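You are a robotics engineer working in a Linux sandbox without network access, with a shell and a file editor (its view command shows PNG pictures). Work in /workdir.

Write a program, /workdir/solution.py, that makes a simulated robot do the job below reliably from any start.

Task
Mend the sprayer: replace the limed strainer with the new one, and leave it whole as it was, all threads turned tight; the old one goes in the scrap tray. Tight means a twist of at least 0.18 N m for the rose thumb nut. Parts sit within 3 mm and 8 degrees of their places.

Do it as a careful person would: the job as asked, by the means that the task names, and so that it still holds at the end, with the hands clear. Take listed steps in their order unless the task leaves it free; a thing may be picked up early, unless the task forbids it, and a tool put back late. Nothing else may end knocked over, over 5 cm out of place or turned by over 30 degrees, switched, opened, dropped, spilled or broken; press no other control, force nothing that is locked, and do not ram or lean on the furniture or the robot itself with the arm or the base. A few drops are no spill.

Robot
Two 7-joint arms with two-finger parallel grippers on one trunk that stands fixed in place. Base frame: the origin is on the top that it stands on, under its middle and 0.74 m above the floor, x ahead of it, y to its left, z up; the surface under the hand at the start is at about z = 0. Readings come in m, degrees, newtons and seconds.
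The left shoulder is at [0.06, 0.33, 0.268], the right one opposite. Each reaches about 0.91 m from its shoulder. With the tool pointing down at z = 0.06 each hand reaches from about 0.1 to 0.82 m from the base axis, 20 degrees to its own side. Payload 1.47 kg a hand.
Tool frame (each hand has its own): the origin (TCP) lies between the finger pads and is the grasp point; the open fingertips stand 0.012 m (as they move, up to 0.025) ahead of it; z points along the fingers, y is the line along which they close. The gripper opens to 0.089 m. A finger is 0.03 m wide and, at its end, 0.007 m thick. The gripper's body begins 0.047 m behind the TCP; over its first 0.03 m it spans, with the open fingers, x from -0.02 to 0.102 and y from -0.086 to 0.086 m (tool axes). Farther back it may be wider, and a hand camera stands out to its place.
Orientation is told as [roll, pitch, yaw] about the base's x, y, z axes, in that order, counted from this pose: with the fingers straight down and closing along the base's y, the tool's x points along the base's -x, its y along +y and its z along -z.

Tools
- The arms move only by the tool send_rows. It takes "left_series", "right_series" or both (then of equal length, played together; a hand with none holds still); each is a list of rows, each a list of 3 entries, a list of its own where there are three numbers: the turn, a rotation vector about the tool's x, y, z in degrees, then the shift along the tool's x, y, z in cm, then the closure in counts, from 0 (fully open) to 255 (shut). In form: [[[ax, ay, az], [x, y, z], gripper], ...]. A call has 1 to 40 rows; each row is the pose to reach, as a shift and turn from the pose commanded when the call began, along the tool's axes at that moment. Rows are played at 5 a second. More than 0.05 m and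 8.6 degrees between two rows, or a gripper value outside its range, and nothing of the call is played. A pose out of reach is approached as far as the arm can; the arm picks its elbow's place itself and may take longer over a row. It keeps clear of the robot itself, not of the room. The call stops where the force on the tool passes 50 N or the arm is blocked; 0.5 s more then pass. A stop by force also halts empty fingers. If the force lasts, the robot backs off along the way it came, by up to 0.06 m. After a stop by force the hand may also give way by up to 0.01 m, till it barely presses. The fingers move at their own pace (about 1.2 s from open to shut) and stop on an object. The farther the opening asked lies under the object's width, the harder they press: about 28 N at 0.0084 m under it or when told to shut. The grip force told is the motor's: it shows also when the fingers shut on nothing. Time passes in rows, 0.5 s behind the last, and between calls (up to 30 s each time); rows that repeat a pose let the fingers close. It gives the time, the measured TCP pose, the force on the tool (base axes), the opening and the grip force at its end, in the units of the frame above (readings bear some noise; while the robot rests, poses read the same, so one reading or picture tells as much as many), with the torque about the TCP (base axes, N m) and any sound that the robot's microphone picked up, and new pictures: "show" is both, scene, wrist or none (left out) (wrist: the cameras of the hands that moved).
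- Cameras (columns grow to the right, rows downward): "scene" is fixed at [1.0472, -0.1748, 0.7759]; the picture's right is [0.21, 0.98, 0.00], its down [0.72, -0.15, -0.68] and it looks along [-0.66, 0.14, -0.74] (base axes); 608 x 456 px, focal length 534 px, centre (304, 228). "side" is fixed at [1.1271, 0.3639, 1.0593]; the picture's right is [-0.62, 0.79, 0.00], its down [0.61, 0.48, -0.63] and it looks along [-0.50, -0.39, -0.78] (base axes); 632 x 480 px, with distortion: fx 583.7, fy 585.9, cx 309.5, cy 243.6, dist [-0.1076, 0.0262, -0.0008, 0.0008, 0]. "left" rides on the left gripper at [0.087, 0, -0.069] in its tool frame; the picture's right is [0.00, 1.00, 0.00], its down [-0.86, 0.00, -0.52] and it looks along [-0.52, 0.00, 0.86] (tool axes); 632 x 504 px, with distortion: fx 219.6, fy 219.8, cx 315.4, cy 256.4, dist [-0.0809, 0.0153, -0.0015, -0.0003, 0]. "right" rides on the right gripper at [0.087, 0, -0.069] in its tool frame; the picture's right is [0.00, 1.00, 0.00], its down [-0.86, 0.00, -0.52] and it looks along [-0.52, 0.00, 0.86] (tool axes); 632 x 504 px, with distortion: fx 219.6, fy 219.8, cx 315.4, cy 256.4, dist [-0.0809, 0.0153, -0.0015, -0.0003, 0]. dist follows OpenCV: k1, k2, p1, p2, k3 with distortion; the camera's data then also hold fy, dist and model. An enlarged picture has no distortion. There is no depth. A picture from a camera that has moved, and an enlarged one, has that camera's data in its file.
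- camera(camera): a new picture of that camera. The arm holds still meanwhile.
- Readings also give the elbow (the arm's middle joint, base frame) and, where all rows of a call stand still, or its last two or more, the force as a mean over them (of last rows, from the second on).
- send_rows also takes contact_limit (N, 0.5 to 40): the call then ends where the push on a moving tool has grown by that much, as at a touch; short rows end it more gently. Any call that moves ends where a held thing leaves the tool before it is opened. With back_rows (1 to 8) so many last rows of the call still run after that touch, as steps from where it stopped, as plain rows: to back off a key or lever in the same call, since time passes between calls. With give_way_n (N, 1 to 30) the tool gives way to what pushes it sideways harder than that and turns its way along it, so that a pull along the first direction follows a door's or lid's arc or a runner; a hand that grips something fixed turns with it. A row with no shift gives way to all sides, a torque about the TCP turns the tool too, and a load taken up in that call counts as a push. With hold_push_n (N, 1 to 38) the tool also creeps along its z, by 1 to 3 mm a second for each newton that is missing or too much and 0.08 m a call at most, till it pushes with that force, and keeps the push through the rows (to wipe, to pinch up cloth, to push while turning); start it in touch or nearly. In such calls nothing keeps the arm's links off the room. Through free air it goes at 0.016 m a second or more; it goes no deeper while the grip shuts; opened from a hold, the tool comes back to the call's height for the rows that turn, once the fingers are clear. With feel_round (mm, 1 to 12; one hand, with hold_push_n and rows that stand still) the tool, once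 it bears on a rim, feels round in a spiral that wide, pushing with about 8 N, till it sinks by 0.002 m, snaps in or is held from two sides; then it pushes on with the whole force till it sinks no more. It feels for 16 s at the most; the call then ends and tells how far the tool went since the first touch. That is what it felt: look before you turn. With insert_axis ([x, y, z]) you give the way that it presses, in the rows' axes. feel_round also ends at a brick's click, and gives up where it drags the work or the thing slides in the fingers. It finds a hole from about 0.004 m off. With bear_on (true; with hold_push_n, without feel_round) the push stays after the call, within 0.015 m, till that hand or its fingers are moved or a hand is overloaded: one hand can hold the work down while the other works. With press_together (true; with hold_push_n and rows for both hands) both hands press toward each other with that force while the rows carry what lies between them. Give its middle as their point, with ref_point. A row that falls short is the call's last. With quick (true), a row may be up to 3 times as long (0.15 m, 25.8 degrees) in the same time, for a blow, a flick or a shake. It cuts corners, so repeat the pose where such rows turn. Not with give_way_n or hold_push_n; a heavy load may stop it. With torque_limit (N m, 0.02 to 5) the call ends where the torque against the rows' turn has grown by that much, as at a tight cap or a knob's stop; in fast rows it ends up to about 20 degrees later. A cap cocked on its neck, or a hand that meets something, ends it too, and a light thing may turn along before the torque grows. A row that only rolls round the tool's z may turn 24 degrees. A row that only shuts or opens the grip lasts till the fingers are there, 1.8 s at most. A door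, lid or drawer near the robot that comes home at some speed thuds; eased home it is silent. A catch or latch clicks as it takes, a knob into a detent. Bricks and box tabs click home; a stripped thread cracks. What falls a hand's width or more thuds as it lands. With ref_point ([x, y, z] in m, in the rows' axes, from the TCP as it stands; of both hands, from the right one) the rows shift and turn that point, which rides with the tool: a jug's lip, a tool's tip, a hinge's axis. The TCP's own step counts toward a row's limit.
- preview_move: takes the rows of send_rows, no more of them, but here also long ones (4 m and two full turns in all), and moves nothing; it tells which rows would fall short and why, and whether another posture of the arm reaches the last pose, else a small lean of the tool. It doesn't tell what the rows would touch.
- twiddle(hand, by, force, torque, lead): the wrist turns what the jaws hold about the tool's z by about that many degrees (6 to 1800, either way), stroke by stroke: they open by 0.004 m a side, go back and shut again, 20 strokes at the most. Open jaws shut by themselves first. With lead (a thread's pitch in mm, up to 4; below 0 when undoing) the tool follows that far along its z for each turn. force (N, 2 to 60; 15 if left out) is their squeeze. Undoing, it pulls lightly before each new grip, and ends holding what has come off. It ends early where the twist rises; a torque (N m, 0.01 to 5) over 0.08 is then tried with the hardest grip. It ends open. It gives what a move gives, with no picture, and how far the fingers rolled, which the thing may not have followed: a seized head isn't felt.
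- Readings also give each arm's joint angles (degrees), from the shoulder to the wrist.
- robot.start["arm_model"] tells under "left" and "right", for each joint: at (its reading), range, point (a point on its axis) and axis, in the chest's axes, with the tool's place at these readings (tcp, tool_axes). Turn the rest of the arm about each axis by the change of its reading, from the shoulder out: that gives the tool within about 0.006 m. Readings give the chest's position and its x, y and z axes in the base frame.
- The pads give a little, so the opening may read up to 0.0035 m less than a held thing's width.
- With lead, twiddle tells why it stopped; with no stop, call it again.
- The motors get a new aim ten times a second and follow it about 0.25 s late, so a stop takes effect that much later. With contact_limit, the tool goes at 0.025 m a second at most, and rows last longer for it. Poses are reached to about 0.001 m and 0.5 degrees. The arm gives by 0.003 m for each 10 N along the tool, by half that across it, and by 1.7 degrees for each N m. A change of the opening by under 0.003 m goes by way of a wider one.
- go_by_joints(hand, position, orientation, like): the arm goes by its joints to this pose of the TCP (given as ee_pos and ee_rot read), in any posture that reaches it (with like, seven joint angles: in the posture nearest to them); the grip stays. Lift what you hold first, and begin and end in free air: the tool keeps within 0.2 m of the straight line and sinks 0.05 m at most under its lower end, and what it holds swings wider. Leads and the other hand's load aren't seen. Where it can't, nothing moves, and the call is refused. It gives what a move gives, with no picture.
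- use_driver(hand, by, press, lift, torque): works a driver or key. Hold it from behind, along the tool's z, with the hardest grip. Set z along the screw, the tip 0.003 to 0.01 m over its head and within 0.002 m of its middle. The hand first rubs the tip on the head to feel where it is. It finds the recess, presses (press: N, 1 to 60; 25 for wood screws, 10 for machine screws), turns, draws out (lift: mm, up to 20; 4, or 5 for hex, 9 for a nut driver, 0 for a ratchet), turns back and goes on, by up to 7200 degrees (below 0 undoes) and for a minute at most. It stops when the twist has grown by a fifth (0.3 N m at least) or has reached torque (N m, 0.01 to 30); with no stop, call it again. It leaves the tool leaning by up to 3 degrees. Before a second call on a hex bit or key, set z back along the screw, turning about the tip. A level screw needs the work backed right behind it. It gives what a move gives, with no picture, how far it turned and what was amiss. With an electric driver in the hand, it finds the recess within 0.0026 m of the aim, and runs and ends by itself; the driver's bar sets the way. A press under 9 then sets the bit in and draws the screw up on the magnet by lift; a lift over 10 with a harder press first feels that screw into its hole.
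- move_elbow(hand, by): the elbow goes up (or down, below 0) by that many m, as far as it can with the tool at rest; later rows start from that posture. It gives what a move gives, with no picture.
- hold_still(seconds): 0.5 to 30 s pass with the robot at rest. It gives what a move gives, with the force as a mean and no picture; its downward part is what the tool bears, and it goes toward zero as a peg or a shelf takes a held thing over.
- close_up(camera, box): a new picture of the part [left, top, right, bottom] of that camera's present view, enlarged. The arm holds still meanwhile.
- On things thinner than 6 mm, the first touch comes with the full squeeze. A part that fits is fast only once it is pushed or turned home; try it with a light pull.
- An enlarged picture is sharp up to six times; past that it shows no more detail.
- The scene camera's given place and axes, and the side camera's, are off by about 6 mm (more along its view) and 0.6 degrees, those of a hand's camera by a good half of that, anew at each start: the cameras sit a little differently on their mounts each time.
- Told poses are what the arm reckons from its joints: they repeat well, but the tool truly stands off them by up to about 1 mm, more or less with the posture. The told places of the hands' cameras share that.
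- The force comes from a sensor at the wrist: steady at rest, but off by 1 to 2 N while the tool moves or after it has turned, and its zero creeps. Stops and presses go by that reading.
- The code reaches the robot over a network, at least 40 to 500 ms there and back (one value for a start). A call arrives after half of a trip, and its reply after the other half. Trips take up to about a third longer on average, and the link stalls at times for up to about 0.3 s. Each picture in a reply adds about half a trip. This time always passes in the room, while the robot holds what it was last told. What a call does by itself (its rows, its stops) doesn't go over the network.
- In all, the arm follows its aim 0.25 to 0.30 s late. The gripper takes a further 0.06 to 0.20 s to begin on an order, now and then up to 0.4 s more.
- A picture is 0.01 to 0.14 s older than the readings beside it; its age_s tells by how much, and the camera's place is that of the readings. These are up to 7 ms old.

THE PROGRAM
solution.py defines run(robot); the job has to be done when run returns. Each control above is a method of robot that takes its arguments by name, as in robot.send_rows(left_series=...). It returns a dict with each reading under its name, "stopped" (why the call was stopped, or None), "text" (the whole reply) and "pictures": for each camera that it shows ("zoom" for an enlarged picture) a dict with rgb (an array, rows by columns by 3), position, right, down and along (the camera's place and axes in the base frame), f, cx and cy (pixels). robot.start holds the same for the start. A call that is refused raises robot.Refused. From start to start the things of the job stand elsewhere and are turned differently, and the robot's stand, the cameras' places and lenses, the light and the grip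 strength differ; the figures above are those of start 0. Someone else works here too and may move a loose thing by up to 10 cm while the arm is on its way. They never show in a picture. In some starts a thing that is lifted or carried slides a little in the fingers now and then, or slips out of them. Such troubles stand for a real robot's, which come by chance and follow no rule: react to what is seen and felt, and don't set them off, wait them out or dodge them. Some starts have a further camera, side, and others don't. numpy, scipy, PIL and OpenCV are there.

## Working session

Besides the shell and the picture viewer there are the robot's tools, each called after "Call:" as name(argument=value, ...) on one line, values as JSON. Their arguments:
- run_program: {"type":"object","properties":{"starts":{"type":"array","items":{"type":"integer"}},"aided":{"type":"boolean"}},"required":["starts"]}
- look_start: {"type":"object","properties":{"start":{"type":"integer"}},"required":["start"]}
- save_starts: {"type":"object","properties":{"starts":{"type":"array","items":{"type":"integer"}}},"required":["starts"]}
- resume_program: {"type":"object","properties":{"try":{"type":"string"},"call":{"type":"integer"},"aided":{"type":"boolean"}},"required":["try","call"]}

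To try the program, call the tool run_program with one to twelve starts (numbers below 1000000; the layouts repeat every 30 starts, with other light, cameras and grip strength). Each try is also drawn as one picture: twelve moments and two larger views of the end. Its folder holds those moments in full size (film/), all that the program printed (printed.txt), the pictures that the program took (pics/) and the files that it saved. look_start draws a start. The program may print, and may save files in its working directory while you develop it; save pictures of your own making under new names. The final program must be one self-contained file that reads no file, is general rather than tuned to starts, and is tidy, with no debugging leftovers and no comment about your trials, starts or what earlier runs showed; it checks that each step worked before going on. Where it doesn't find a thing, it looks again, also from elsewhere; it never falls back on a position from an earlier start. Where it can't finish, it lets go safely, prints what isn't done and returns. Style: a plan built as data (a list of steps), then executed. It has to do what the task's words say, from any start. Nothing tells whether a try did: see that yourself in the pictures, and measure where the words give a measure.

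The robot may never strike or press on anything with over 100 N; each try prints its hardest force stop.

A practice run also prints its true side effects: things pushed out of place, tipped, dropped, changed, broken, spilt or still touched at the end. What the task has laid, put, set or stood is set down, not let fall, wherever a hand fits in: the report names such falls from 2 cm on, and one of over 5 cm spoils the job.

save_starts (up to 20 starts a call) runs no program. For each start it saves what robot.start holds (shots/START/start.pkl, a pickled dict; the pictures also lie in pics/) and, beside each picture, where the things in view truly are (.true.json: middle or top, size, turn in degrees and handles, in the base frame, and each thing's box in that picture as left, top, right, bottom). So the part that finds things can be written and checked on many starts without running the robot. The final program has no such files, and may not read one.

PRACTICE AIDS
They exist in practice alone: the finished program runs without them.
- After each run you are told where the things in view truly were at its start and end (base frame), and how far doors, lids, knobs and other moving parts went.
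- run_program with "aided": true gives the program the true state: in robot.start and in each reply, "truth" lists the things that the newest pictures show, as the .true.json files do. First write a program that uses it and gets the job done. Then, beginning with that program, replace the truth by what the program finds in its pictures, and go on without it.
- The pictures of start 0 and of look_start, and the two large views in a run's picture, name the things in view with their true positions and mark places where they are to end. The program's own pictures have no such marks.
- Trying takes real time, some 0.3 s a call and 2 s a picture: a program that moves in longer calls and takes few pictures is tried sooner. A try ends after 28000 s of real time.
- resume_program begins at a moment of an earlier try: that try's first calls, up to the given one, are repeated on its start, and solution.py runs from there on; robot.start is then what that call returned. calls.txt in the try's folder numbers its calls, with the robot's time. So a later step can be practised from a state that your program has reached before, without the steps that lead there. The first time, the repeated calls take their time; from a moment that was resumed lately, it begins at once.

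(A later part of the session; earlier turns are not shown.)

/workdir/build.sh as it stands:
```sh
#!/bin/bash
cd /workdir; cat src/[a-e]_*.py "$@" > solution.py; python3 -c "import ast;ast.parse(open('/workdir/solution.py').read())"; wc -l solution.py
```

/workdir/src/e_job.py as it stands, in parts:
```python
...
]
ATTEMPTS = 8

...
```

View /workdir/runs/030_start53/film.png

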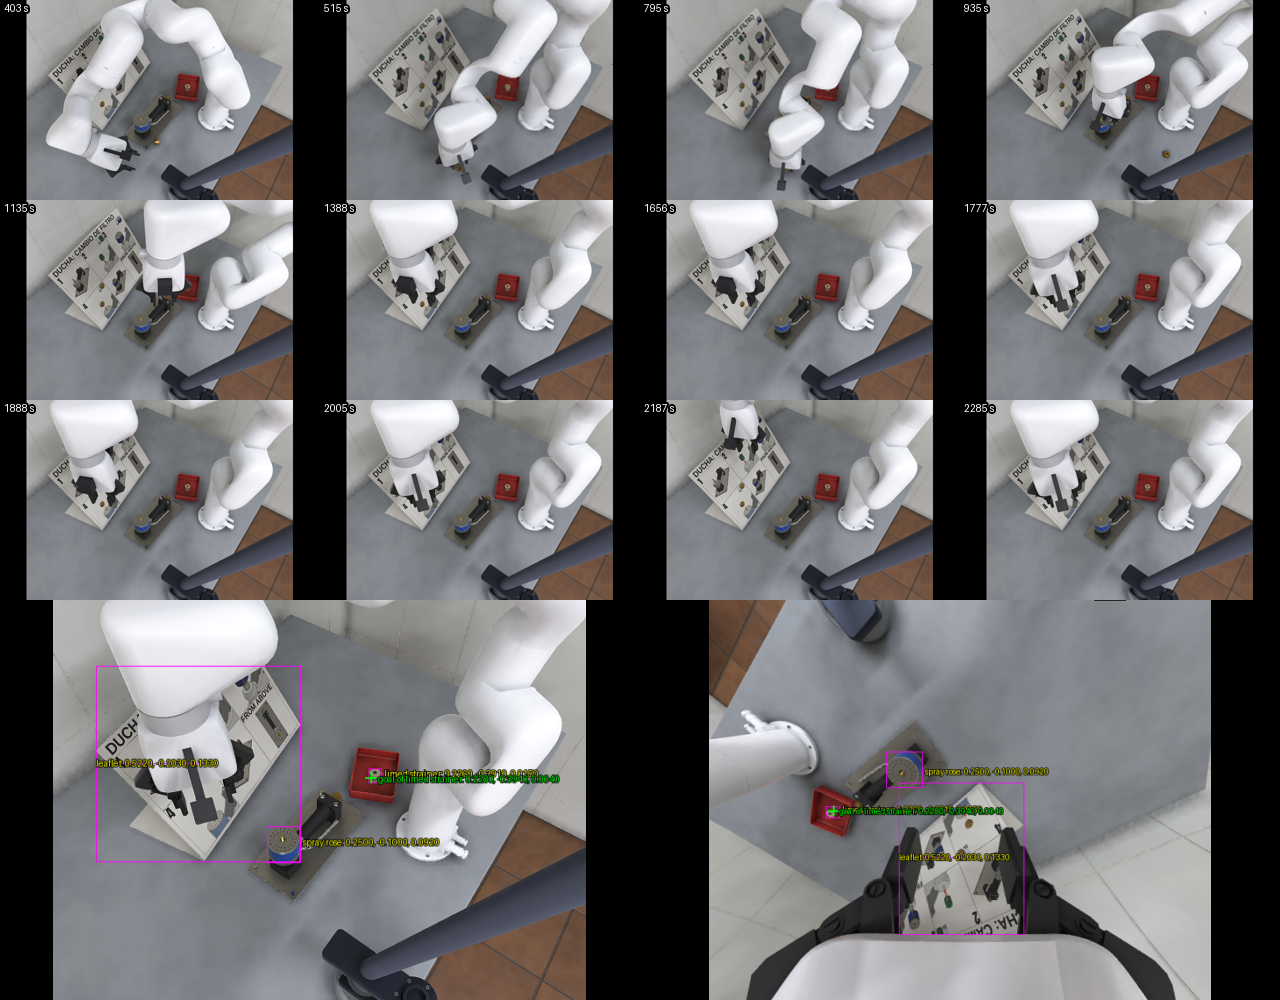

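```bash
cd /workdir; cat src/d_arm.py
```

```text
# ------------------------------------------------------------------- the arms

FULL_OPENING = 0.0897
PAD_WIDTH = 0.03
UPPER_ARM, FOREARM = 0.2977, 0.3512
ROLL_LIMIT = 135.0


class Slipped(Setback):
    """The part that was held has left the fingers."""


class OutOfReach(Setback):
    """No way was found to where the hand has to go."""


class Tool(NamedTuple):
    """A pose of the tool: its TCP, and its axes as columns."""
    position: np.ndarray
    axes: np.ndarray

    def outward(self, point):
        return self.position + self.axes @ point

    def inward(self, point):
        return self.axes.T @ (point - self.position)

    def shifted(self, shift):
        return Tool(self.position + shift, self.axes)

    def backed_off(self, distance):
        return self.shifted(-distance * self.axes[:, 2])


class Load(NamedTuple):
    """A part in the fingers, with its pose in the tool's frame."""
    part: Part
    pose: Pose

    def lowest(self, axes):
        """How far under the part's centre it, or else a fingertip, would touch a floor."""
        corners = grid([-PAD_WIDTH / 2, PAD_WIDTH / 2], [0.0], [fingertip(2 * self.part.radius)])
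        return max(self.part.below(axes[2] @ self.pose.axis), *(self.pose.centre - corners) @ axes[2])


def tool_axes(yaw, tilt=0.0):
    """Fingers down with the camera on the side of yaw, then leant so that the camera rises."""
    out, sine, cosine = heading(yaw), np.sin(np.radians(tilt)), np.cos(np.radians(tilt))
    return np.column_stack([cosine * out + sine * UP, np.cross(out, UP), sine * out - cosine * UP])


def fingertip(opening):
    """How far the fingertips stand ahead of the TCP."""
    return float(np.interp(opening, (0, 0.024, 0.04, 0.059, 0.075, 0.089),
                           (0.0243, 0.025, 0.024, 0.0212, 0.017, 0.012)))


def finger_balls(opening):
    """Balls (x, y, z, radius) in the tool's frame that cover the fingers."""
    half, tip = opening / 2, fingertip(opening)
    finger = [(x, half + y, tip - back, radius) for x in (-0.011, 0, 0.011)
              for y, back, radius in ((0.004, 0.005, 0.005), (0.006, 0.018, 0.007), (0.009, 0.035, 0.008))]
    return np.array([(x, side * y, z, radius) for x, y, z, radius in finger for side in (-1, 1)])


def hand_balls(opening):
    """The same for the knuckles, the gripper's body, its camera and the wrist."""
    half = opening / 2
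    paired = [(0, half + 0.018, -0.035, 0.014), (0, half + 0.03, -0.058, 0.014),
              (0, 0.032, -0.068, 0.024), (0, 0.018, -0.105, 0.036), (0.089, 0.008, -0.075, 0.02)]
    single = [(0, 0, -0.068, 0.024), (-0.044, 0, -0.093, 0.02), (-0.044, 0, -0.113, 0.02),
              (0.06, 0, -0.105, 0.015), *((0, 0, z, 0.048) for z in (-0.15, -0.19, -0.23, -0.27))]
    return np.array(single + [(x, side * y, z, radius) for x, y, z, radius in paired for side in (-1, 1)])


class Arm:
    """One arm: its readings, its moves, and what it needs to keep clear of the bench."""

    def __init__(self, robot, side, bench):
        self.robot, self.side, self.bench = robot, side, bench
        self.shoulder = SHOULDERS[side]
        self.other_arm = post(self.shoulder * [1, -1, 1], 0.11, 0.6)
        self.reading = robot.start
        self.aim = self.tool            # the pose that is commanded
        self.opening = FULL_OPENING     # the opening that is commanded
        self.load = None
        self.settled = True
        self.chance = np.random.default_rng(0)

    # readings

    @property
    def tool(self):
        turn = Rotation.from_euler("xyz", self.reading[f"{self.side}_ee_rot"], degrees=True)
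        return Tool(np.array(self.reading[f"{self.side}_ee_pos"]), turn.as_matrix() @ tool_axes(180.0))

    @property
    def width(self):
        return self.reading[f"{self.side}_width"]

    @property
    def joints(self):
        return self.reading[f"{self.side}_joint angles"]

    @property
    def twist(self):
        """The torque on the tool about the vertical."""
        return self.reading[f"{self.side}_moment"][2]

    @property
    def gripping(self):
        return self.reading[f"{self.side}_finger_force"] > 3 and self.width > 0.008

    def grips(self, part):
        """Whether the fingers are shut across a part's diameter."""
        return self.gripping and abs(self.width - 2 * part.radius) < 0.0045

    def check_load(self):
        if self.load and not self.gripping:
            raise Slipped(f"the {self.load.part.name} left the fingers")

    def settle(self):
        """Lets the arm come to rest after a move and reads it anew."""
        if not self.settled:
            self.reading, self.settled = self.robot.hold_still(seconds=0.6), True
            self.check_load()

    # the arm's shape

    def bearing(self, point):
        return float(np.degrees(np.arctan2(point[1] - self.shoulder[1], point[0] - self.shoulder[0])))

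    def stance(self, tool, roll_near=0.0):
        """A pose as the shoulder sees it: distance, bearing, height, two leans and roll."""
        bearing, lean = self.bearing(tool.position), swing(-UP, tool.axes[:, 2])
        camera_side = rotation(-lean) @ tool.axes[:, 0]
        roll = np.degrees(np.arctan2(camera_side[1], camera_side[0])) - bearing
        return np.array([flat_distance(tool.position, self.shoulder), bearing, tool.position[2],
                         *(rotation(-UP * bearing) @ lean)[:2], roll_near + wrap(roll - roll_near)])

    def tool_at(self, stance):
        distance, bearing, height, lean_x, lean_y, roll = stance
        return Tool(at_height(self.shoulder + distance * heading(bearing), height),
                    rotation(UP * bearing) @ rotation([lean_x, lean_y, 0]) @ tool_axes(roll))

    @property
    def present_stance(self):
        wrist_turn = self.joints[4] + self.joints[6]
        return self.stance(self.aim, wrist_turn if self.side == "left" else -wrist_turn)

    @property
    def yaw(self):
        _, bearing, *_, roll = self.present_stance
        return bearing + roll

    def shape(self, tools):
        """Where the wrist and the raised elbow are at each pose, and the level direction of the arm."""
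        positions, axes = (np.array(column) for column in zip(*tools))
        out, pointing = unit((positions - self.shoulder) * [1, 1, 0]), axes[:, :, 2]
        wrist = positions - 0.247 * pointing - 0.076 * unit(np.cross(pointing, np.cross(out, pointing)))
        span = np.linalg.norm(wrist - self.shoulder, axis=1, keepdims=True)
        line = (wrist - self.shoulder) / span
        along = (UPPER_ARM ** 2 - FOREARM ** 2 + span ** 2) / (2 * span)
        rise = np.sqrt(np.maximum(UPPER_ARM ** 2 - along ** 2, 0))
        return wrist, self.shoulder + along * line + rise * unit(np.cross(line, np.cross(UP, out))), out

    def wrist_bends(self, tools):
        """How far the hand is bent down from the forearm; the wrist may flip over where that is below zero."""
        wrist, elbow, out = self.shape(tools)
        under = unit(np.cross(np.cross(UP, out), wrist - elbow))
        return np.sum(unit(under - 0.22 * unit(wrist - elbow)) * [tool.axes[:, 2] for tool in tools], 1)

    def assess(self, tools, opening, skip=None, leeway=0.0, loaded=False):
        """For each pose: the least gap to anything, and how far the wrist is from the shoulder.

        The part to skip is no obstacle, and the fingers' gaps count as wider by the leeway.
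        """
        positions, axes = (np.array(column) for column in zip(*tools))
        wrist, elbow, out = self.shape(tools)
        forearm = wrist[:, None] + np.linspace(0, 1, 8)[:, None] * (elbow - wrist)[:, None]
        housing = elbow[:, None] + np.array([[-0.085], [0.03]]) * np.cross(UP, out)[:, None]
        gaps = [self.bench.distance(np.hstack([forearm, housing]), skip) - 0.055, forearm[..., 2] - 0.065]

        def spots(balls):
            return positions[:, None] + balls[:, :3] @ axes.transpose(0, 2, 1)

        balls = hand_balls(opening)
        gaps.append(spots(balls)[..., 2] - balls[:, 3] + 0.006)
        gaps.append(self.other_arm.distance(spots(balls)) - balls[:, 3] + np.maximum(0.2 - spots(balls)[..., 2], 0))
        balls = np.vstack([balls, finger_balls(opening) - [0, 0, 0, leeway]])
        if loaded:
            part, pose = self.load
            balls = np.vstack([balls, [*pose.centre, np.hypot(part.radius, part.foot)]])
        gaps.append(self.bench.distance(spots(balls), skip) - balls[:, 3])
        ahead = np.sum((wrist - self.shoulder) * out, 1) > 0.06
        return np.hstack(gaps).min(1), ahead * np.linalg.norm(wrist - self.shoulder, axis=1)

    def strain(self, tools, opening, skip=None, leeway=0.0):
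        """How awkward each pose is; infinite where it is blocked or out of reach."""
        gaps, spans = self.assess(tools, opening, skip, leeway)
        rolls = np.array([self.stance(tool)[5] for tool in tools])
        cost = (50 * np.maximum(0.025 - gaps, 0) + 25 * np.maximum(spans - 0.625, 0)
                + 15 * np.maximum(0.18 - spans, 0) + 3 * np.maximum(0.1 - self.wrist_bends(tools), 0)
                + np.abs(rolls - self.present_stance[5]) / 400)
        possible = (gaps > 0.003) & (spans > 0.142) & (spans < 0.642) & (np.abs(rolls) < ROLL_LIMIT + 20)
        return np.where(possible, cost, np.inf)

    # rows

    def rows(self, tools):
        closure = int(np.clip(round(255 * (1 - self.opening / FULL_OPENING)), 0, 255))
        rows, turn = [], np.zeros(3)
        for tool in tools:
            least = rotation_vector(self.aim.axes.T @ tool.axes)
            turn = least - 360 * unit(least) * (np.linalg.norm(least - turn) > 180)
            rows.append([turn.round(4).tolist(), (100 * self.aim.inward(tool.position)).round(4).tolist(), closure])
        return rows

    def reaches(self, tools):
        thinned = tools[::-1][::len(tools) // 40 + 1][::-1]
        try:
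            reply = self.robot.preview_move(**{f"{self.side}_series": self.rows(thinned)})
        except self.robot.Refused:
            return False
        return "every row is in reach" in reply["text"]

    def play(self, tools, **limits):
        """Plays up to 40 poses. Tells whether one of the limits ended the move."""
        self.reading = self.robot.send_rows(**{f"{self.side}_series": self.rows(tools)}, **limits)
        self.settled = False
        stopped, short = self.reading["stopped"], "out of reach" in self.reading["text"]
        if stopped and "on the row's line" in stopped:
            way = unit(tools[-1].position - self.aim.position)
            self.aim = tools[-1].shifted(way * np.dot(self.tool.position - tools[-1].position, way))
        elif stopped or short or "hold_push_n" in limits:
            self.aim = self.tool
        else:
            self.aim = tools[-1]
        self.check_load()
        if short:
            raise Setback("the arm fell short of a pose")
        if stopped and not limits:
            raise Setback(stopped)
        return bool(stopped)

    def follow(self, tools):
        """Moves through free air, and corrects the record of the commanded pose by the readings."""
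        def trusted(difference, noise):
            return difference * np.interp(np.linalg.norm(difference), (noise, 3 * noise), (0.3, 1))

        for first in range(0, len(tools), 40):
            self.play(tools[first:first + 40])
        shift = trusted(self.tool.position - self.aim.position, 0.001)
        turn = trusted(rotation_vector(self.tool.axes @ self.aim.axes.T), 0.5)
        self.aim = Tool(self.aim.position + shift, rotation(turn) @ self.aim.axes)

    # simple moves

    def line(self, goal, step=0.02, start=None):
        start = start or self.aim
        shift, turn = goal.position - start.position, rotation_vector(goal.axes @ start.axes.T)
        count = int(max(np.linalg.norm(shift) / step, np.linalg.norm(turn) / 7)) + 1
        return [Tool(start.position + shift * share, rotation(turn * share) @ start.axes)
                for share in np.arange(1, count + 1) / count]

    def glide(self, goal):
        self.follow(self.line(goal))

    def feel(self, shift, force, speed):
        """Shifts the tool till it meets that force. Tells whether it did."""
        tools = self.line(self.aim.shifted(shift), speed / 5)
        return any(self.play(tools[first:first + 40], contact_limit=force) for first in range(0, len(tools), 40))

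    def set_opening(self, opening):
        self.opening = opening
        self.play([self.aim])

    def release(self, opening):
        self.load = None
        self.set_opening(opening)

    def roll(self, angle, opening, rise=0.0, step=23.0, **limits):
        """Sets the fingers, then turns about the tool's axis, counter-clockwise seen from above."""
        count = int(np.ceil(max(abs(angle), 1) / step))
        shares = np.arange(0 if opening != self.opening else 1, count + 1) / count
        self.opening = opening
        return self.play([Tool(self.aim.backed_off(rise * share).position,
                               self.aim.axes @ rotation(-UP * angle * share)) for share in shares], **limits)

    # longer ways

    def raised(self, stance, height, distance):
        """A stance at least this high and this far out, drawn in as far as the arm's length asks."""
        if stance[2] >= height and stance[0] >= distance:
            return stance
        lifted = np.tile(stance, (25, 1))
        lifted[:, 0], lifted[:, 2] = max(stance[0], distance) - 0.01 * np.arange(25), max(stance[2], height)
        _, spans = self.assess([self.tool_at(row) for row in lifted], self.width)
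        return lifted[np.argmax(spans < 0.638)]

    def routes(self, start, end):
        """Lists of stances to go by: straight up and down, the lowest first, and then with detours."""
        heights = [0.0] + [z for z in np.arange(0.08, 0.39, 0.03) if z > min(start[2], end[2])]
        for distance, height in product((0.0, 0.42), heights):
            yield [start, *(self.raised(stance, height, distance) for stance in (start, end)), end]
        for height in np.linspace(0.15, 0.38, 60):
            aside = self.chance.normal([start, end], (0.04, 8, 0, 0, 0, 0))
            yield [start, *(self.raised(stance, height, 0.2) for stance in aside), end]

    def ways(self, goal):
        """Clear ways to a pose, round the shoulder and over what is between."""
        opening = self.width if self.load else max(self.width, self.opening)
        for corners in self.routes(self.present_stance, self.stance(goal)):
            stances = corners[:1]
            for a, b in zip(corners, corners[1:]):
                change = b - a
                length = np.linalg.norm([change[0], np.radians(change[1]) * max(a[0], b[0]), change[2]])
                turn = abs(change[1] + change[5]) + np.hypot(*change[3:5])
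                turn += abs(change[5]) * np.radians(max(np.hypot(*a[3:5]), np.hypot(*b[3:5])))
                count = int(np.ceil(max(length / (0.018 if self.load else 0.035), turn / 8)))
                stances += [a + change * (k + 1) / count for k in range(count)]
            tools = [self.tool_at(stance) for stance in stances]
            halfway = [self.tool_at((a + b) / 2) for a, b in zip(stances, stances[1:])]
            gaps, spans = self.assess([tools[0], goal] + tools + halfway, opening, loaded=bool(self.load))
            ends = np.array([tool.position for tool in (tools[0], goal)])
            away = np.linalg.norm([tool.position - ends for tool in tools + halfway], axis=2)
            wanted = np.minimum(0.02, (gaps[:2] - 0.003 + 0.1 * np.maximum(away - 0.1, 0)).min(1))
            if np.all(gaps[2:] >= wanted) and spans.max() <= max(0.645, spans[0]):
                yield tools[1:] or [goal]

    def raise_elbow(self):
        """Brings the elbow back up: rolling the hand swings it aside and winds up the shoulder."""
        if 15 < abs(self.joints[2]) < 95:
            self.reading, self.settled = self.robot.move_elbow(hand=self.side, by=0.3), False
            self.check_load()

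    def travel(self, goal, then=None, opening=None):
        """Goes to a pose if it can, and if the pose then can be reached from there."""
        if opening and self.width > self.opening + 0.003:
            self.set_opening(opening)
        self.opening = opening or self.opening
        onward = self.line(then, start=goal) if then else []
        for _, way in zip(range(2), self.ways(goal)):
            if self.reaches(way + onward):
                self.follow(way)
                self.raise_elbow()
                return True
        return False

    def visit(self, distance, bearing, height, roll=None):
        """Takes the hand, pointing down, to a place in free air if it can."""
        roll = np.clip(self.present_stance[5], -ROLL_LIMIT, ROLL_LIMIT) if roll is None else roll
        goal = self.tool_at((distance, bearing, height, 0, 0, roll))
        return np.isfinite(self.strain([goal], self.width)[0]) and self.travel(goal)

    def stretch(self):
        """Reaches out into free air, from where more ways are open, and unwinds the arm if need be."""
        def merit(bearing):
            room = self.bench.distance(self.shoulder + 0.5 * heading(bearing))
            return min(room, 0.3) - abs(bearing - self.present_stance[1]) / 1000

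        bearings = sorted(spread(45, 15), key=merit, reverse=True)[:3]
        if (any(self.visit(0.5, bearing, height, 0) for bearing in bearings for height in (0.27, 0.2))
                and max(abs(self.joints[2]), abs(self.joints[4])) > 95):
            like = [-np.sign(self.shoulder[1]) * self.present_stance[1], 0, 0, 80, 0, 90, 0]
            self.reading = self.robot.go_by_joints(hand=self.side, position=at_height(self.aim.position, 0.38).tolist(),
                                                   orientation=self.reading[f"{self.side}_ee_rot"], like=like)
            self.aim, self.settled = self.tool, False
            self.check_load()

    def park(self):
        """Raises the hand out of the other arm's way, by a bow that keeps its elbow from going back."""
        distance, bearing, height = self.present_stance[:3]
        if height < 0.49:
            self.visit(max(distance, 0.44), bearing, 0.42)
            bearing = -15 * np.sign(self.shoulder[1])
            if not (self.visit(0.3, bearing, 0.6) or self.visit(0.37, bearing, 0.51)):
                raise Setback(f"the {self.side} arm cannot get out of the way")
```

```bash
cd /workdir; W=210 ./lg 030_start53 0 275 | grep -E "TRUTH|###|hover_for|heard|inspect_load|stopped" | head -120
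```

```text
[1 0] TRUTH {spray rose: ([.25 -.1 .092] 0 -180.0) rose thumb nut: ([.181 -.099 .013] 90 134.0) limed strainer: ([.226 -.391 .015] 0 79.0) leaflet: ([.522 -.203 .133] 0 -80.0) scrap tray: ([.228 -.394 .014] 0 -
[21 425.1] hover_for thumb nut -> (16.7586 164.7887 -15 .043 ) .0s
[26 433.9] TRUTH {rose thumb nut: ([.177 -.101 .013] 90 164.0)}
[27 435.8] TRUTH {rose thumb nut: ([.177 -.102 .041] 90 164.0)}
[29 437.0] inspect_load -> False ([ .0066 -0. .0235] [ .4898 -.8624 -.1279]) .5s
[34 454.7] TRUTH {rose thumb nut: ([.25 .022 .058] 90 62.0)}
[35 455.7] TRUTH {rose thumb nut: ([.25 .021 .057] 90 62.0)}
[37 456.9] inspect_load -> False ([ .0066 -0. .0235] [ .4898 -.8624 -.1279]) .5s
[38 459.6] TRUTH {rose thumb nut: ([.25 .022 .025] 90 62.0)}
[39 462.0] TRUTH {rose thumb nut: ([.25 .022 .013] 90 62.0)}
[41 463.2] inspect_load -> False ([ .0066 -0. .0235] [ .4898 -.8624 -.1279]) .4s
[42 465.3] TRUTH {rose thumb nut: ([.253 .026 .013] 90 62.0)}
[46 471.7] hover_for thumb nut -> (1.8468 121.2135 -30 .043 ) .0s
[51 477.1] hover_for thumb nut -> (2.5644 150.8685 -30 .043 ) .0s
[56 484.4] TRUTH {rose thumb nut: ([.252 .025 .012] 90 62.0)}
[57 486.3] TRUTH {rose thumb nut: ([.252 .026 .04] 90 62.0)}
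[58 487.5] TRUTH {rose thumb nut: ([.252 .026 .041] 90 62.0)}
[59 487.5] inspect_load -> True ([ .0043 -.0007 .0219] [ .8669 0. -.4985]) .4s
[64 495.8] TRUTH {rose thumb nut: ([.17 .021 .06] 0 102.0)}
[67 498.2] inspect_load -> True ([ .0043 -.0006 .0219] [ .8669 0. -.4985]) .4s
[68 501.1] TRUTH {rose thumb nut: ([.17 .021 .027] 0 102.0)}
[69 503.5] TRUTH {rose thumb nut: ([.17 .021 .015] 0 102.0)}
[71 504.7] inspect_load -> True ([ .0043 -.0006 .0219] [ .8669 0. -.4985]) .4s
[72 506.5] TRUTH {rose thumb nut: ([.169 .021 .008] 0 102.0)}
[76 514.5] hover_for thumb nut -> (.1612 147.622 0 .043 ) .0s
[81 522.0] TRUTH {rose thumb nut: ([.169 .02 .008] 0 102.0)}
[82 524.0] TRUTH {rose thumb nut: ([.169 .02 .038] 0 102.0)}
[84 525.2] inspect_load -> True ([ .0005 -.0007 .0179] [ .0017 0. -1. ]) .4s
[86 528.3] r 15 [.1936 -.0055 .1473] [.1 .1 -39.0] F [.2 .4 .3] Mz .0 w .0147 .1 stopped in row 9 (right hand): the held thing left the tool; the commanded pose is now the measured one
[86 528.3] TRUTH {rose thumb nut: ([.078 -.119 .008] 180 -175.0)}
[86 528.3] ### Setback while trying to get: the thumb nut left the fingers.
[99 539.2] hover_for thumb nut -> (1.3561 205.7901 15 .043 ) .0s
[104 549.8] hover_for thumb nut -> (7.2853 40.3415 -30 .032 ) .1s
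[109 556.9] TRUTH {rose thumb nut: ([.077 -.118 .008] 180 -175.0)}
[110 558.9] TRUTH {rose thumb nut: ([.077 -.119 .042] 180 -175.0)}
[112 560.1] inspect_load -> True ([ .0124 -.0007 .0237] [.5 0. .866]) .4s
[117 580.0] TRUTH {rose thumb nut: ([.328 .062 .095] 90 10.0)}
[118 581.1] TRUTH {rose thumb nut: ([.329 .062 .068] 90 11.0)}
[119 582.3] TRUTH {rose thumb nut: ([.329 .062 .069] 90 11.0)}
[120 582.3] TRUTH {rose thumb nut: ([.329 .062 .068] 90 11.0)}
[120 582.3] inspect_load -> True ([ .0129 -.0005 .0234] [ .5 -0. .866]) .4s
[121 584.9] TRUTH {rose thumb nut: ([.329 .062 .035] 90 10.0)}
[122 587.3] TRUTH {rose thumb nut: ([.329 .062 .024] 90 10.0)}
[124 588.5] inspect_load -> True ([ .013 -.0005 .0233] [ .5 -0. .866]) .4s
[125 590.4] TRUTH {rose thumb nut: ([.337 .064 .012] 90 10.0)}
[129 596.4] hover_for thumb nut -> (2.1393 -79.6866 -30 .043 ) .0s
[134 600.3] hover_for thumb nut -> (2.5243 -81.3099 -30 .043 ) .0s
[139 607.7] TRUTH {rose thumb nut: ([.338 .064 .012] 90 10.0)}
[140 609.6] TRUTH {rose thumb nut: ([.338 .063 .04] 90 9.0)}
[141 610.8] TRUTH {rose thumb nut: ([.338 .063 .04] 90 10.0)}
[142 610.8] inspect_load -> True ([ .0044 -.0004 .0209] [ .8678 -0. -.497 ]) .4s
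[145 610.8] TRUTH {rose thumb nut: ([.338 .063 .04] 90 9.0)}
[146 610.8] TRUTH {rose thumb nut: ([.338 .063 .04] 90 10.0)}
[147 616.3] TRUTH {rose thumb nut: ([.29 .02 .06] 0 -65.0)}
[148 617.5] TRUTH {rose thumb nut: ([.289 .02 .06] 1 -64.0)}
[149 617.5] inspect_load -> True ([ .0044 -.0005 .0209] [ .8678 -0. -.497 ]) .4s
[150 620.2] TRUTH {rose thumb nut: ([.29 .02 .027] 1 -64.0)}
[151 622.5] TRUTH {rose thumb nut: ([.29 .02 .015] 0 -65.0)}
[152 623.7] TRUTH {rose thumb nut: ([.29 .02 .015] 0 -64.0)}
[153 623.7] TRUTH {rose thumb nut: ([.29 .02 .015] 1 -64.0)}
[153 623.7] inspect_load -> True ([ .0044 -.0004 .0208] [ .8678 -0. -.497 ]) .4s
[154 625.6] TRUTH {rose thumb nut: ([.289 .02 .008] 0 -64.0)}
[157 630.1] hover_for thumb nut -> (.0478 -63.3354 0 .043 ) .0s
[162 637.5] TRUTH {rose thumb nut: ([.289 .021 .008] 0 -64.0)}
[163 639.4] TRUTH {rose thumb nut: ([.29 .02 .038] 0 -64.0)}
[165 640.6] inspect_load -> True ([-.0006 -.0005 .018 ] [-.0017 0. -1. ]) .3s
[167 643.4] r 13 [.2848 -.0021 .1452] [.1 -.2 112.5] F [-.4 -.4 .0] Mz .01 w .0147 .0 stopped in row 8 (right hand): the held thing left the tool; the commanded pose is now the measured one
[167 643.4] TRUTH {rose thumb nut: ([.142 -.011 .008] 180 -107.0)}
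[167 643.4] ### Setback while trying to get: the thumb nut left the fingers.
[181 659.0] hover_for thumb nut -> (.0594 45.9333 0 .043 ) .0s
[185 663.5] hover_for thumb nut -> (6.7742 15.6955 -30 .043 ) .0s
[190 672.2] TRUTH {rose thumb nut: ([.142 -.01 .008] 180 -107.0)}
[191 674.3] TRUTH {rose thumb nut: ([.142 -.01 .043] 180 -107.0)}
[192 675.5] TRUTH {rose thumb nut: ([.141 -.01 .043] 180 -107.0)}
[193 675.5] inspect_load -> True ([ .0115 -.0003 .0232] [.5015 0. .8652]) .4s
[198 693.5] r 32 [.3126 .0819 .0701] [8.9 55.4 110.7] F [-1.0 -.4 -2.2] Mz .15 w .0147 .0 stopped in row 32 (right hand): the held thing left the tool; the commanded pose is now the measured one
[198 693.5] TRUTH {rose thumb nut: ([.272 .072 .008] 0 -121.0)}
[198 693.5] ### Setback while trying to get: the thumb nut left the fingers.
[213 706.6] hover_for thumb nut -> (.019 -73.0039 0 .043 ) .0s
[218 713.5] TRUTH {rose thumb nut: ([.273 .072 .008] 0 -120.0)}
[219 715.4] TRUTH {rose thumb nut: ([.291 .085 .013] 90 -47.0)}
[219 715.4] ### Setback while trying to get: the thumb nut left the fingers.
[238 743.8] hover_for thumb nut -> (1.9451 43.6619 -30 .043 ) .0s
[244 753.0] TRUTH {rose thumb nut: ([.29 .085 .04] 90 -47.0)}
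[246 754.2] inspect_load -> True ([ .0037 -.0006 .0212] [ .8669 0. -.4985]) .4s
[251 765.8] TRUTH {rose thumb nut: ([.165 .014 .057] 18 48.0)}
[252 767.6] TRUTH {rose thumb nut: ([.151 .0 .06] 1 60.0)}
[253 769.0] TRUTH {rose thumb nut: ([.15 .0 .059] 1 60.0)}
[255 770.2] inspect_load -> True ([ .0037 -.0006 .0213] [ .8669 0. -.4985]) .5s
[256 772.9] TRUTH {rose thumb nut: ([.15 .001 .027] 1 60.0)}
[257 775.4] TRUTH {rose thumb nut: ([.15 .0 .015] 1 60.0)}
[259 776.6] inspect_load -> True ([ .0038 -.0006 .0214] [ .8669 0. -.4985]) .4s
[260 778.5] TRUTH {rose thumb nut: ([.15 .001 .008] 0 60.0)}
[264 788.0] hover_for thumb nut -> (.2372 119.6915 0 .043 ) .0s
[269 795.5] TRUTH {rose thumb nut: ([.149 .001 .008] 0 60.0)}
[270 797.5] TRUTH {rose thumb nut: ([.149 .001 .038] 0 60.0)}
[272 798.7] inspect_load -> True ([ .0001 -.0005 .0176] [-.0035 0. -1. ]) .3s
[274 802.9] TRUTH {rose thumb nut: ([.251 -.101 .149] 0 23.0)}
[274 802.9] ### first True 802.9
```

```bash
cd /workdir; sed -i 's/^ATTEMPTS = 8/ATTEMPTS = 12/' src/e_job.py; ./build.sh; awk 'length>120' src/*.py; python3 -m pyflakes solution.py 2>/dev/null; grep -n -i -E "truth|debug|open\(|pickle|start [0-9]" solution.py; cp solution.py dev/solution_031.py; cat src/a_head.py src/c_bench.py
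```

```text
1954 solution.py
"""Mend the sprayer: exchange its limed strainer for the new one.

A strainer, the rose and a thumb nut sit on one upright stud. One hand does
the whole job while the other is raised out of its way. Things are found by
their colour and then measured by fitting their outlines in enlarged pictures
of the hand's camera. PLAN, at the end of the file, lists the steps.

Lengths are in metres, angles in degrees, forces in N and twists in N m.
"""
from collections import defaultdict
from dataclasses import dataclass, field
from functools import cache, cached_property
from itertools import cycle, product
from typing import Callable, NamedTuple

import cv2
import numpy as np
from scipy.spatial.transform import Rotation

UP = np.array([0.0, 0.0, 1.0])
LEVEL = np.eye(3)[:2]


class Setback(Exception):
    """A step did not work out; it may be tried again."""


# ------------------------------------------------------------------ the things

@dataclass(frozen=True)
class Part:
    """A round part. Depths count from its top face along its axis."""
    name: str
    colour: str
    radius: float
    height: float
    bands: tuple            # depths of the edges that run round its wall
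    rings: tuple            # (radius, depth) of the circles on its two faces
    seat: float = 0.0       # height of its underside when it rests on the stud
    bite: float = 0.0       # depth to which the fingertips reach
    two_way: bool = False   # whether both of its ends are alike
    boss: float = 0.0       # radius of the narrower piece under its wall, if it has one

    @property
    def waist(self):
        """Depth of the middle of the wall: the point that a pose refers to."""
        return (self.bands[0] + self.bands[-1]) / 2

    @property
    def foot(self):
        """Distance from the waist to the underside."""
        return self.height - self.waist

    def below(self, upright):
        """How far it reaches under its waist when its axis has this upward component."""
        return max(self.foot * upright, -self.waist * upright) + self.radius * np.sqrt(max(1 - upright ** 2, 0))


def strainer(name, colour):
    rings = ((0.0111, 0), (0.0044, 0), (0.0036, 0.0008), (0.0111, 0.022), (0.0044, 0.022), (0.0036, 0.0212))
    return Part(name, colour, 0.01185, 0.022, (0.0008, 0.0043, 0.0177, 0.0212), rings,
                seat=0.081, bite=0.018, two_way=True)


OLD = strainer("limed strainer", "beige")
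NEW = strainer("new strainer", "green")
ROSE = Part("rose", "blue", 0.0285, 0.033, (0.0008, 0.0035, 0.032),
            ((0.0277, 0), (0.0048, 0), (0.025, 0.033)), seat=0.075, bite=0.024)
NUT = Part("thumb nut", "brass", 0.0125, 0.016, (0.0008, 0.0104),
           ((0.0119, 0), (0.0039, 0), (0.0033, 0.0006), (0.0119, 0.011),
            (0.0088, 0.016), (0.0039, 0.016), (0.0033, 0.0154)), seat=0.1145, bite=0.0125, boss=0.0093)
STUD = Part("stud", "brass", 0.0029, 0.011, (0.001, 0.011), ((0.002, 0),))

STUD_TOP = 0.121
ROSE_TOP = ROSE.seat + ROSE.height
NUT_DOWN = ROSE_TOP + 0.0011     # under this height the nut counts as resting on the rose
PITCH = 0.001
PLATE_TOP = 0.006
TIGHT, TIGHT_AIM = 0.18, 0.26

TRAY_HALF, TRAY_TOP, TRAY_FLOOR = (0.065, 0.05), 0.028, 0.004

LEAFLET_WIDTH, LEAFLET_DEPTH, LEAFLET_TOP, LEAFLET_LEAN = 0.42, 0.193, 0.265, 0.135
LEAFLET_INK = np.array([[float(c) for c in row] for row in """
    .3332432223443323413323331.1
    12.......23.....2632....1342
    12.......12....13632....1572
    .....483...................2
    ...3398521...11..11..2441.12
    ..1555542....65..53..5662163
    ..587441.....32.263..5882462
    .35753.......223663...535662
    ...22.......2223631..2334422
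    .........1..2333221..3333322
    14.....252........2334243331
    12.....352.....1..1..2332..1
    ...........141692.1..5763..1
    .....1.....47798531..5873..1
    ....55...1.3764541...5863..1
    ....11..431787441....5763..1
    ...133115335753......5663..1
    ...3334663..22....1..5663..1
    ...4555642........1..3442111
    1111111111111111111111111111
    """.replace(".", "0").split()], np.float32)

# Balls (x, y, z, radius) that cover the robot's leaning mast and its foot.
MAST_BALLS = [(0, 0, 0.04, 0.06), *((x, 0, 0.11, 0.04) for x in (-0.085, -0.045, -0.005, 0.03)),
              *((0.019 - 0.255 * z, 0, z, 0.028) for z in np.arange(0.1, 0.7, 0.015))]

# Hue range; least saturation where a surface glances and where it faces the camera; greatest saturation.
COLOURS = {
    "green": (100, 170, 0.25, 0.35, 2.0),
    "blue": (203, 245, 0.28, 0.48, 2.0),
    "red": (-20, 11, 0.45, 0.45, 2.0),
    "brass": (29, 62, 0.42, 0.42, 2.0),
    "beige": (28, 70, 0.15, 0.15, 0.55),
}


class Pose(NamedTuple):
    """Where a part is: the middle of its wall and its axis, bottom to top."""
    centre: np.ndarray
    axis: np.ndarray


class Place(NamedTuple):
    """Where something stands on the bench, and how it is turned."""
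    x: float
    y: float
    yaw: float


# ------------------------------------------------------------------- geometry

def unit(vectors):
    return vectors / np.maximum(np.linalg.norm(vectors, axis=-1, keepdims=True), 1e-9)


def wrap(angle):
    return (angle + 180) % 360 - 180


def angle_between(a, b):
    return float(np.degrees(np.arccos(np.clip(np.dot(a, b), -1, 1))))


def rotation(vector):
    return Rotation.from_rotvec(vector, degrees=True).as_matrix()


def rotation_vector(matrix):
    return Rotation.from_matrix(matrix).as_rotvec(degrees=True)


def swing(a, b):
    """Rotation vector of the least turn that takes direction a to b."""
    return unit(np.cross(a, b)) * angle_between(a, b)


def heading(yaw):
    """Level unit vectors for one or many yaw angles."""
    yaw = np.radians(yaw)
    return np.stack([np.cos(yaw), np.sin(yaw), np.zeros_like(yaw)], -1)


def at_height(point, z):
    return np.array([point[0], point[1], z])


def flat_distance(a, b):
    return float(np.hypot(a[0] - b[0], a[1] - b[1]))


def placed(places, points):
    """Points of a thing's own frame in the base frame, for one or many places."""
    places, points = np.asarray(places, float), np.asarray(points, float)
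    along = heading(places[..., 2])[..., None, :]
    origin = (places * [1, 1, 0])[..., None, :]
    return origin + points[:, :1] * along + points[:, 1:2] * np.cross(UP, along) + points[:, 2:] * UP


def seen_from(place, points):
    """Points of the base frame in a thing's own frame."""
    return (np.asarray(points) - at_height(place, 0)) @ rotation(UP * place.yaw)


def grid(*ranges):
    return np.stack(np.meshgrid(*ranges, indexing="ij"), -1).reshape(-1, len(ranges))


def spread(reach, step):
    """Evenly spaced values from -reach to reach, zero among them."""
    count = int(round(reach / step))
    return np.arange(-count, count + 1) * step


def in_batches(score, candidates):
    return np.hstack([score(candidates[i:i + 2000]) for i in range(0, len(candidates), 2000)])


def best_of(score, candidates, count):
    """The candidates with the highest scores, best first."""
    return candidates[np.argsort(-in_batches(score, candidates))[:count]]


def climb(score, start, steps, halvings):
    """Pattern search for a nearby maximum; gives its place and its value."""
    moves = np.array(list(product((0, -1, 1), repeat=len(start))))
    best, steps = np.array(start, float), np.array(steps, float)
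    for _ in range(40):
        values = score(best + moves * steps)
        choice = int(np.argmax(values))
        best += moves[choice] * steps
        if choice == 0:
            if halvings == 0:
                break
            steps, halvings = steps / 2, halvings - 1
    return best, float(values[choice])


# ------------------------------------------------------------------ the bench

WALL = 0.54     # from the stud to the wall that runs behind the sprayer's bolted-down jig
SHOULDERS = {"left": np.array([0.06, 0.33, 0.268]), "right": np.array([0.06, -0.33, 0.268])}


class Block(NamedTuple):
    """An obstacle that stands on the bench: a rectangle, widened by a margin."""
    place: Place
    middle: tuple
    half: tuple
    margin: float
    top: float

    def beside(self, points):
        out = np.abs(seen_from(self.place, points)[..., :2] - self.middle) - self.half
        return np.linalg.norm(np.maximum(out, 0), axis=-1) + np.minimum(out.max(-1), 0) - self.margin

    def distance(self, points):
        beside, above = self.beside(points), points[..., 2] - self.top
        return np.hypot(np.maximum(beside, 0), np.maximum(above, 0)) + np.minimum(np.maximum(beside, above), 0)


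def post(point, radius, top):
    return Block(Place(point[0], point[1], 0.0), (0, 0), (0, 0), radius, top)


ROBOT_BODY = [Block(Place(0, 0, 0), (-0.08, 0), (0.07, 0), 0.025, 1.0),
              Block(Place(0, 0, 0), (-0.025, 0), (0.05, 0), 0.042, 0.12),
              *(post(shoulder, 0.065, 0.2) for shoulder in SHOULDERS.values())]


@dataclass
class Bench:
    """What is known about where everything is."""
    stud: np.ndarray = None         # the point on the bench under the stud
    handle: float = None            # yaw of the sprayer's handle
    leaflet: Place = None
    tray: Place = None
    on_stud: list = field(default_factory=lambda: [OLD, ROSE, NUT])
    loose: dict = field(default_factory=dict)

    def along_handle(self, middle, half, top):
        return Block(Place(*self.stud[:2], self.handle), middle, half, 0, top)

    def wall(self):
        """The wall behind the bench, which leaves room at least for the arms' own bases."""
        shoulders = seen_from(Place(*self.stud[:2], self.handle), list(SHOULDERS.values()))
        return self.along_handle((0, max(WALL, shoulders[:, 1].max() + 0.165) + 1), (3, 1), 3)

    def stack(self):
        """The sprayer's head and what is on its stud."""
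        tops = [(0.03, OLD.seat)] + [(part.radius, part.seat + part.height) for part in self.on_stud]
        return [post(self.stud, *top) for top in tops]

    def floors(self):
        """The raised surfaces on which a part can rest."""
        found = self.stack()
        if self.handle is not None:
            found.append(self.along_handle((0.075, 0), (0.125, 0.06), PLATE_TOP))
        if self.tray is not None:
            found.append(Block(self.tray, (0, 0), TRAY_HALF, 0, TRAY_FLOOR))
        return found

    def floor(self, point, reach=0.0):
        """Height of the highest surface under a point, or within reach of it."""
        return max([block.top for block in self.floors() if block.beside(point) < reach and block.top < point[2]],
                   default=0.0)

    def in_tray(self, point):
        return bool(np.all(np.abs(seen_from(self.tray, point)[:2]) < TRAY_HALF))

    def blocks(self, skip):
        found = list(ROBOT_BODY)
        if self.stud is not None:
            found.append(post(self.stud, STUD.radius, STUD_TOP))
            found += [block._replace(top=block.top - 0.003) for block in self.stack()]
        if self.handle is not None:
            found += [self.along_handle((0.04, -0.007), (0.018, 0.021), 0.07),
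                      self.along_handle((0.127, -0.01), (0.083, 0.036), 0.075), self.wall()]
        if self.tray is not None:
            a, b = TRAY_HALF
            for sign in (-1, 1):
                found.append(Block(self.tray, (sign * (a - 0.002), 0), (0, b), 0.002, TRAY_TOP))
                found.append(Block(self.tray, (0, sign * (b - 0.002)), (a, 0), 0.002, TRAY_TOP))
        return found + [post(pose.centre, part.radius + 0.002, pose.centre[2] + part.radius)
                        for part, pose in self.loose.items() if part is not skip]

    def distance(self, points, skip=None):
        """From each point to the nearest thing that stands on the bench."""
        distances = [block.distance(points) for block in self.blocks(skip)]
        if self.leaflet is not None:
            local = seen_from(self.leaflet, points)
            front = local @ unit(np.array([0, -LEAFLET_TOP, LEAFLET_LEAN]))
            back = (local - [0, LEAFLET_DEPTH, 0]) @ unit(np.array([0, LEAFLET_TOP, LEAFLET_DEPTH - LEAFLET_LEAN]))
            section = np.max([front, back, local[..., 2] - LEAFLET_TOP], 0)
            end = np.abs(local[..., 0]) - LEAFLET_WIDTH / 2
            distances.append(np.where(end > 0, np.hypot(end, np.maximum(section, 0)), section) - 0.01)
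        return np.min(distances, 0)
```

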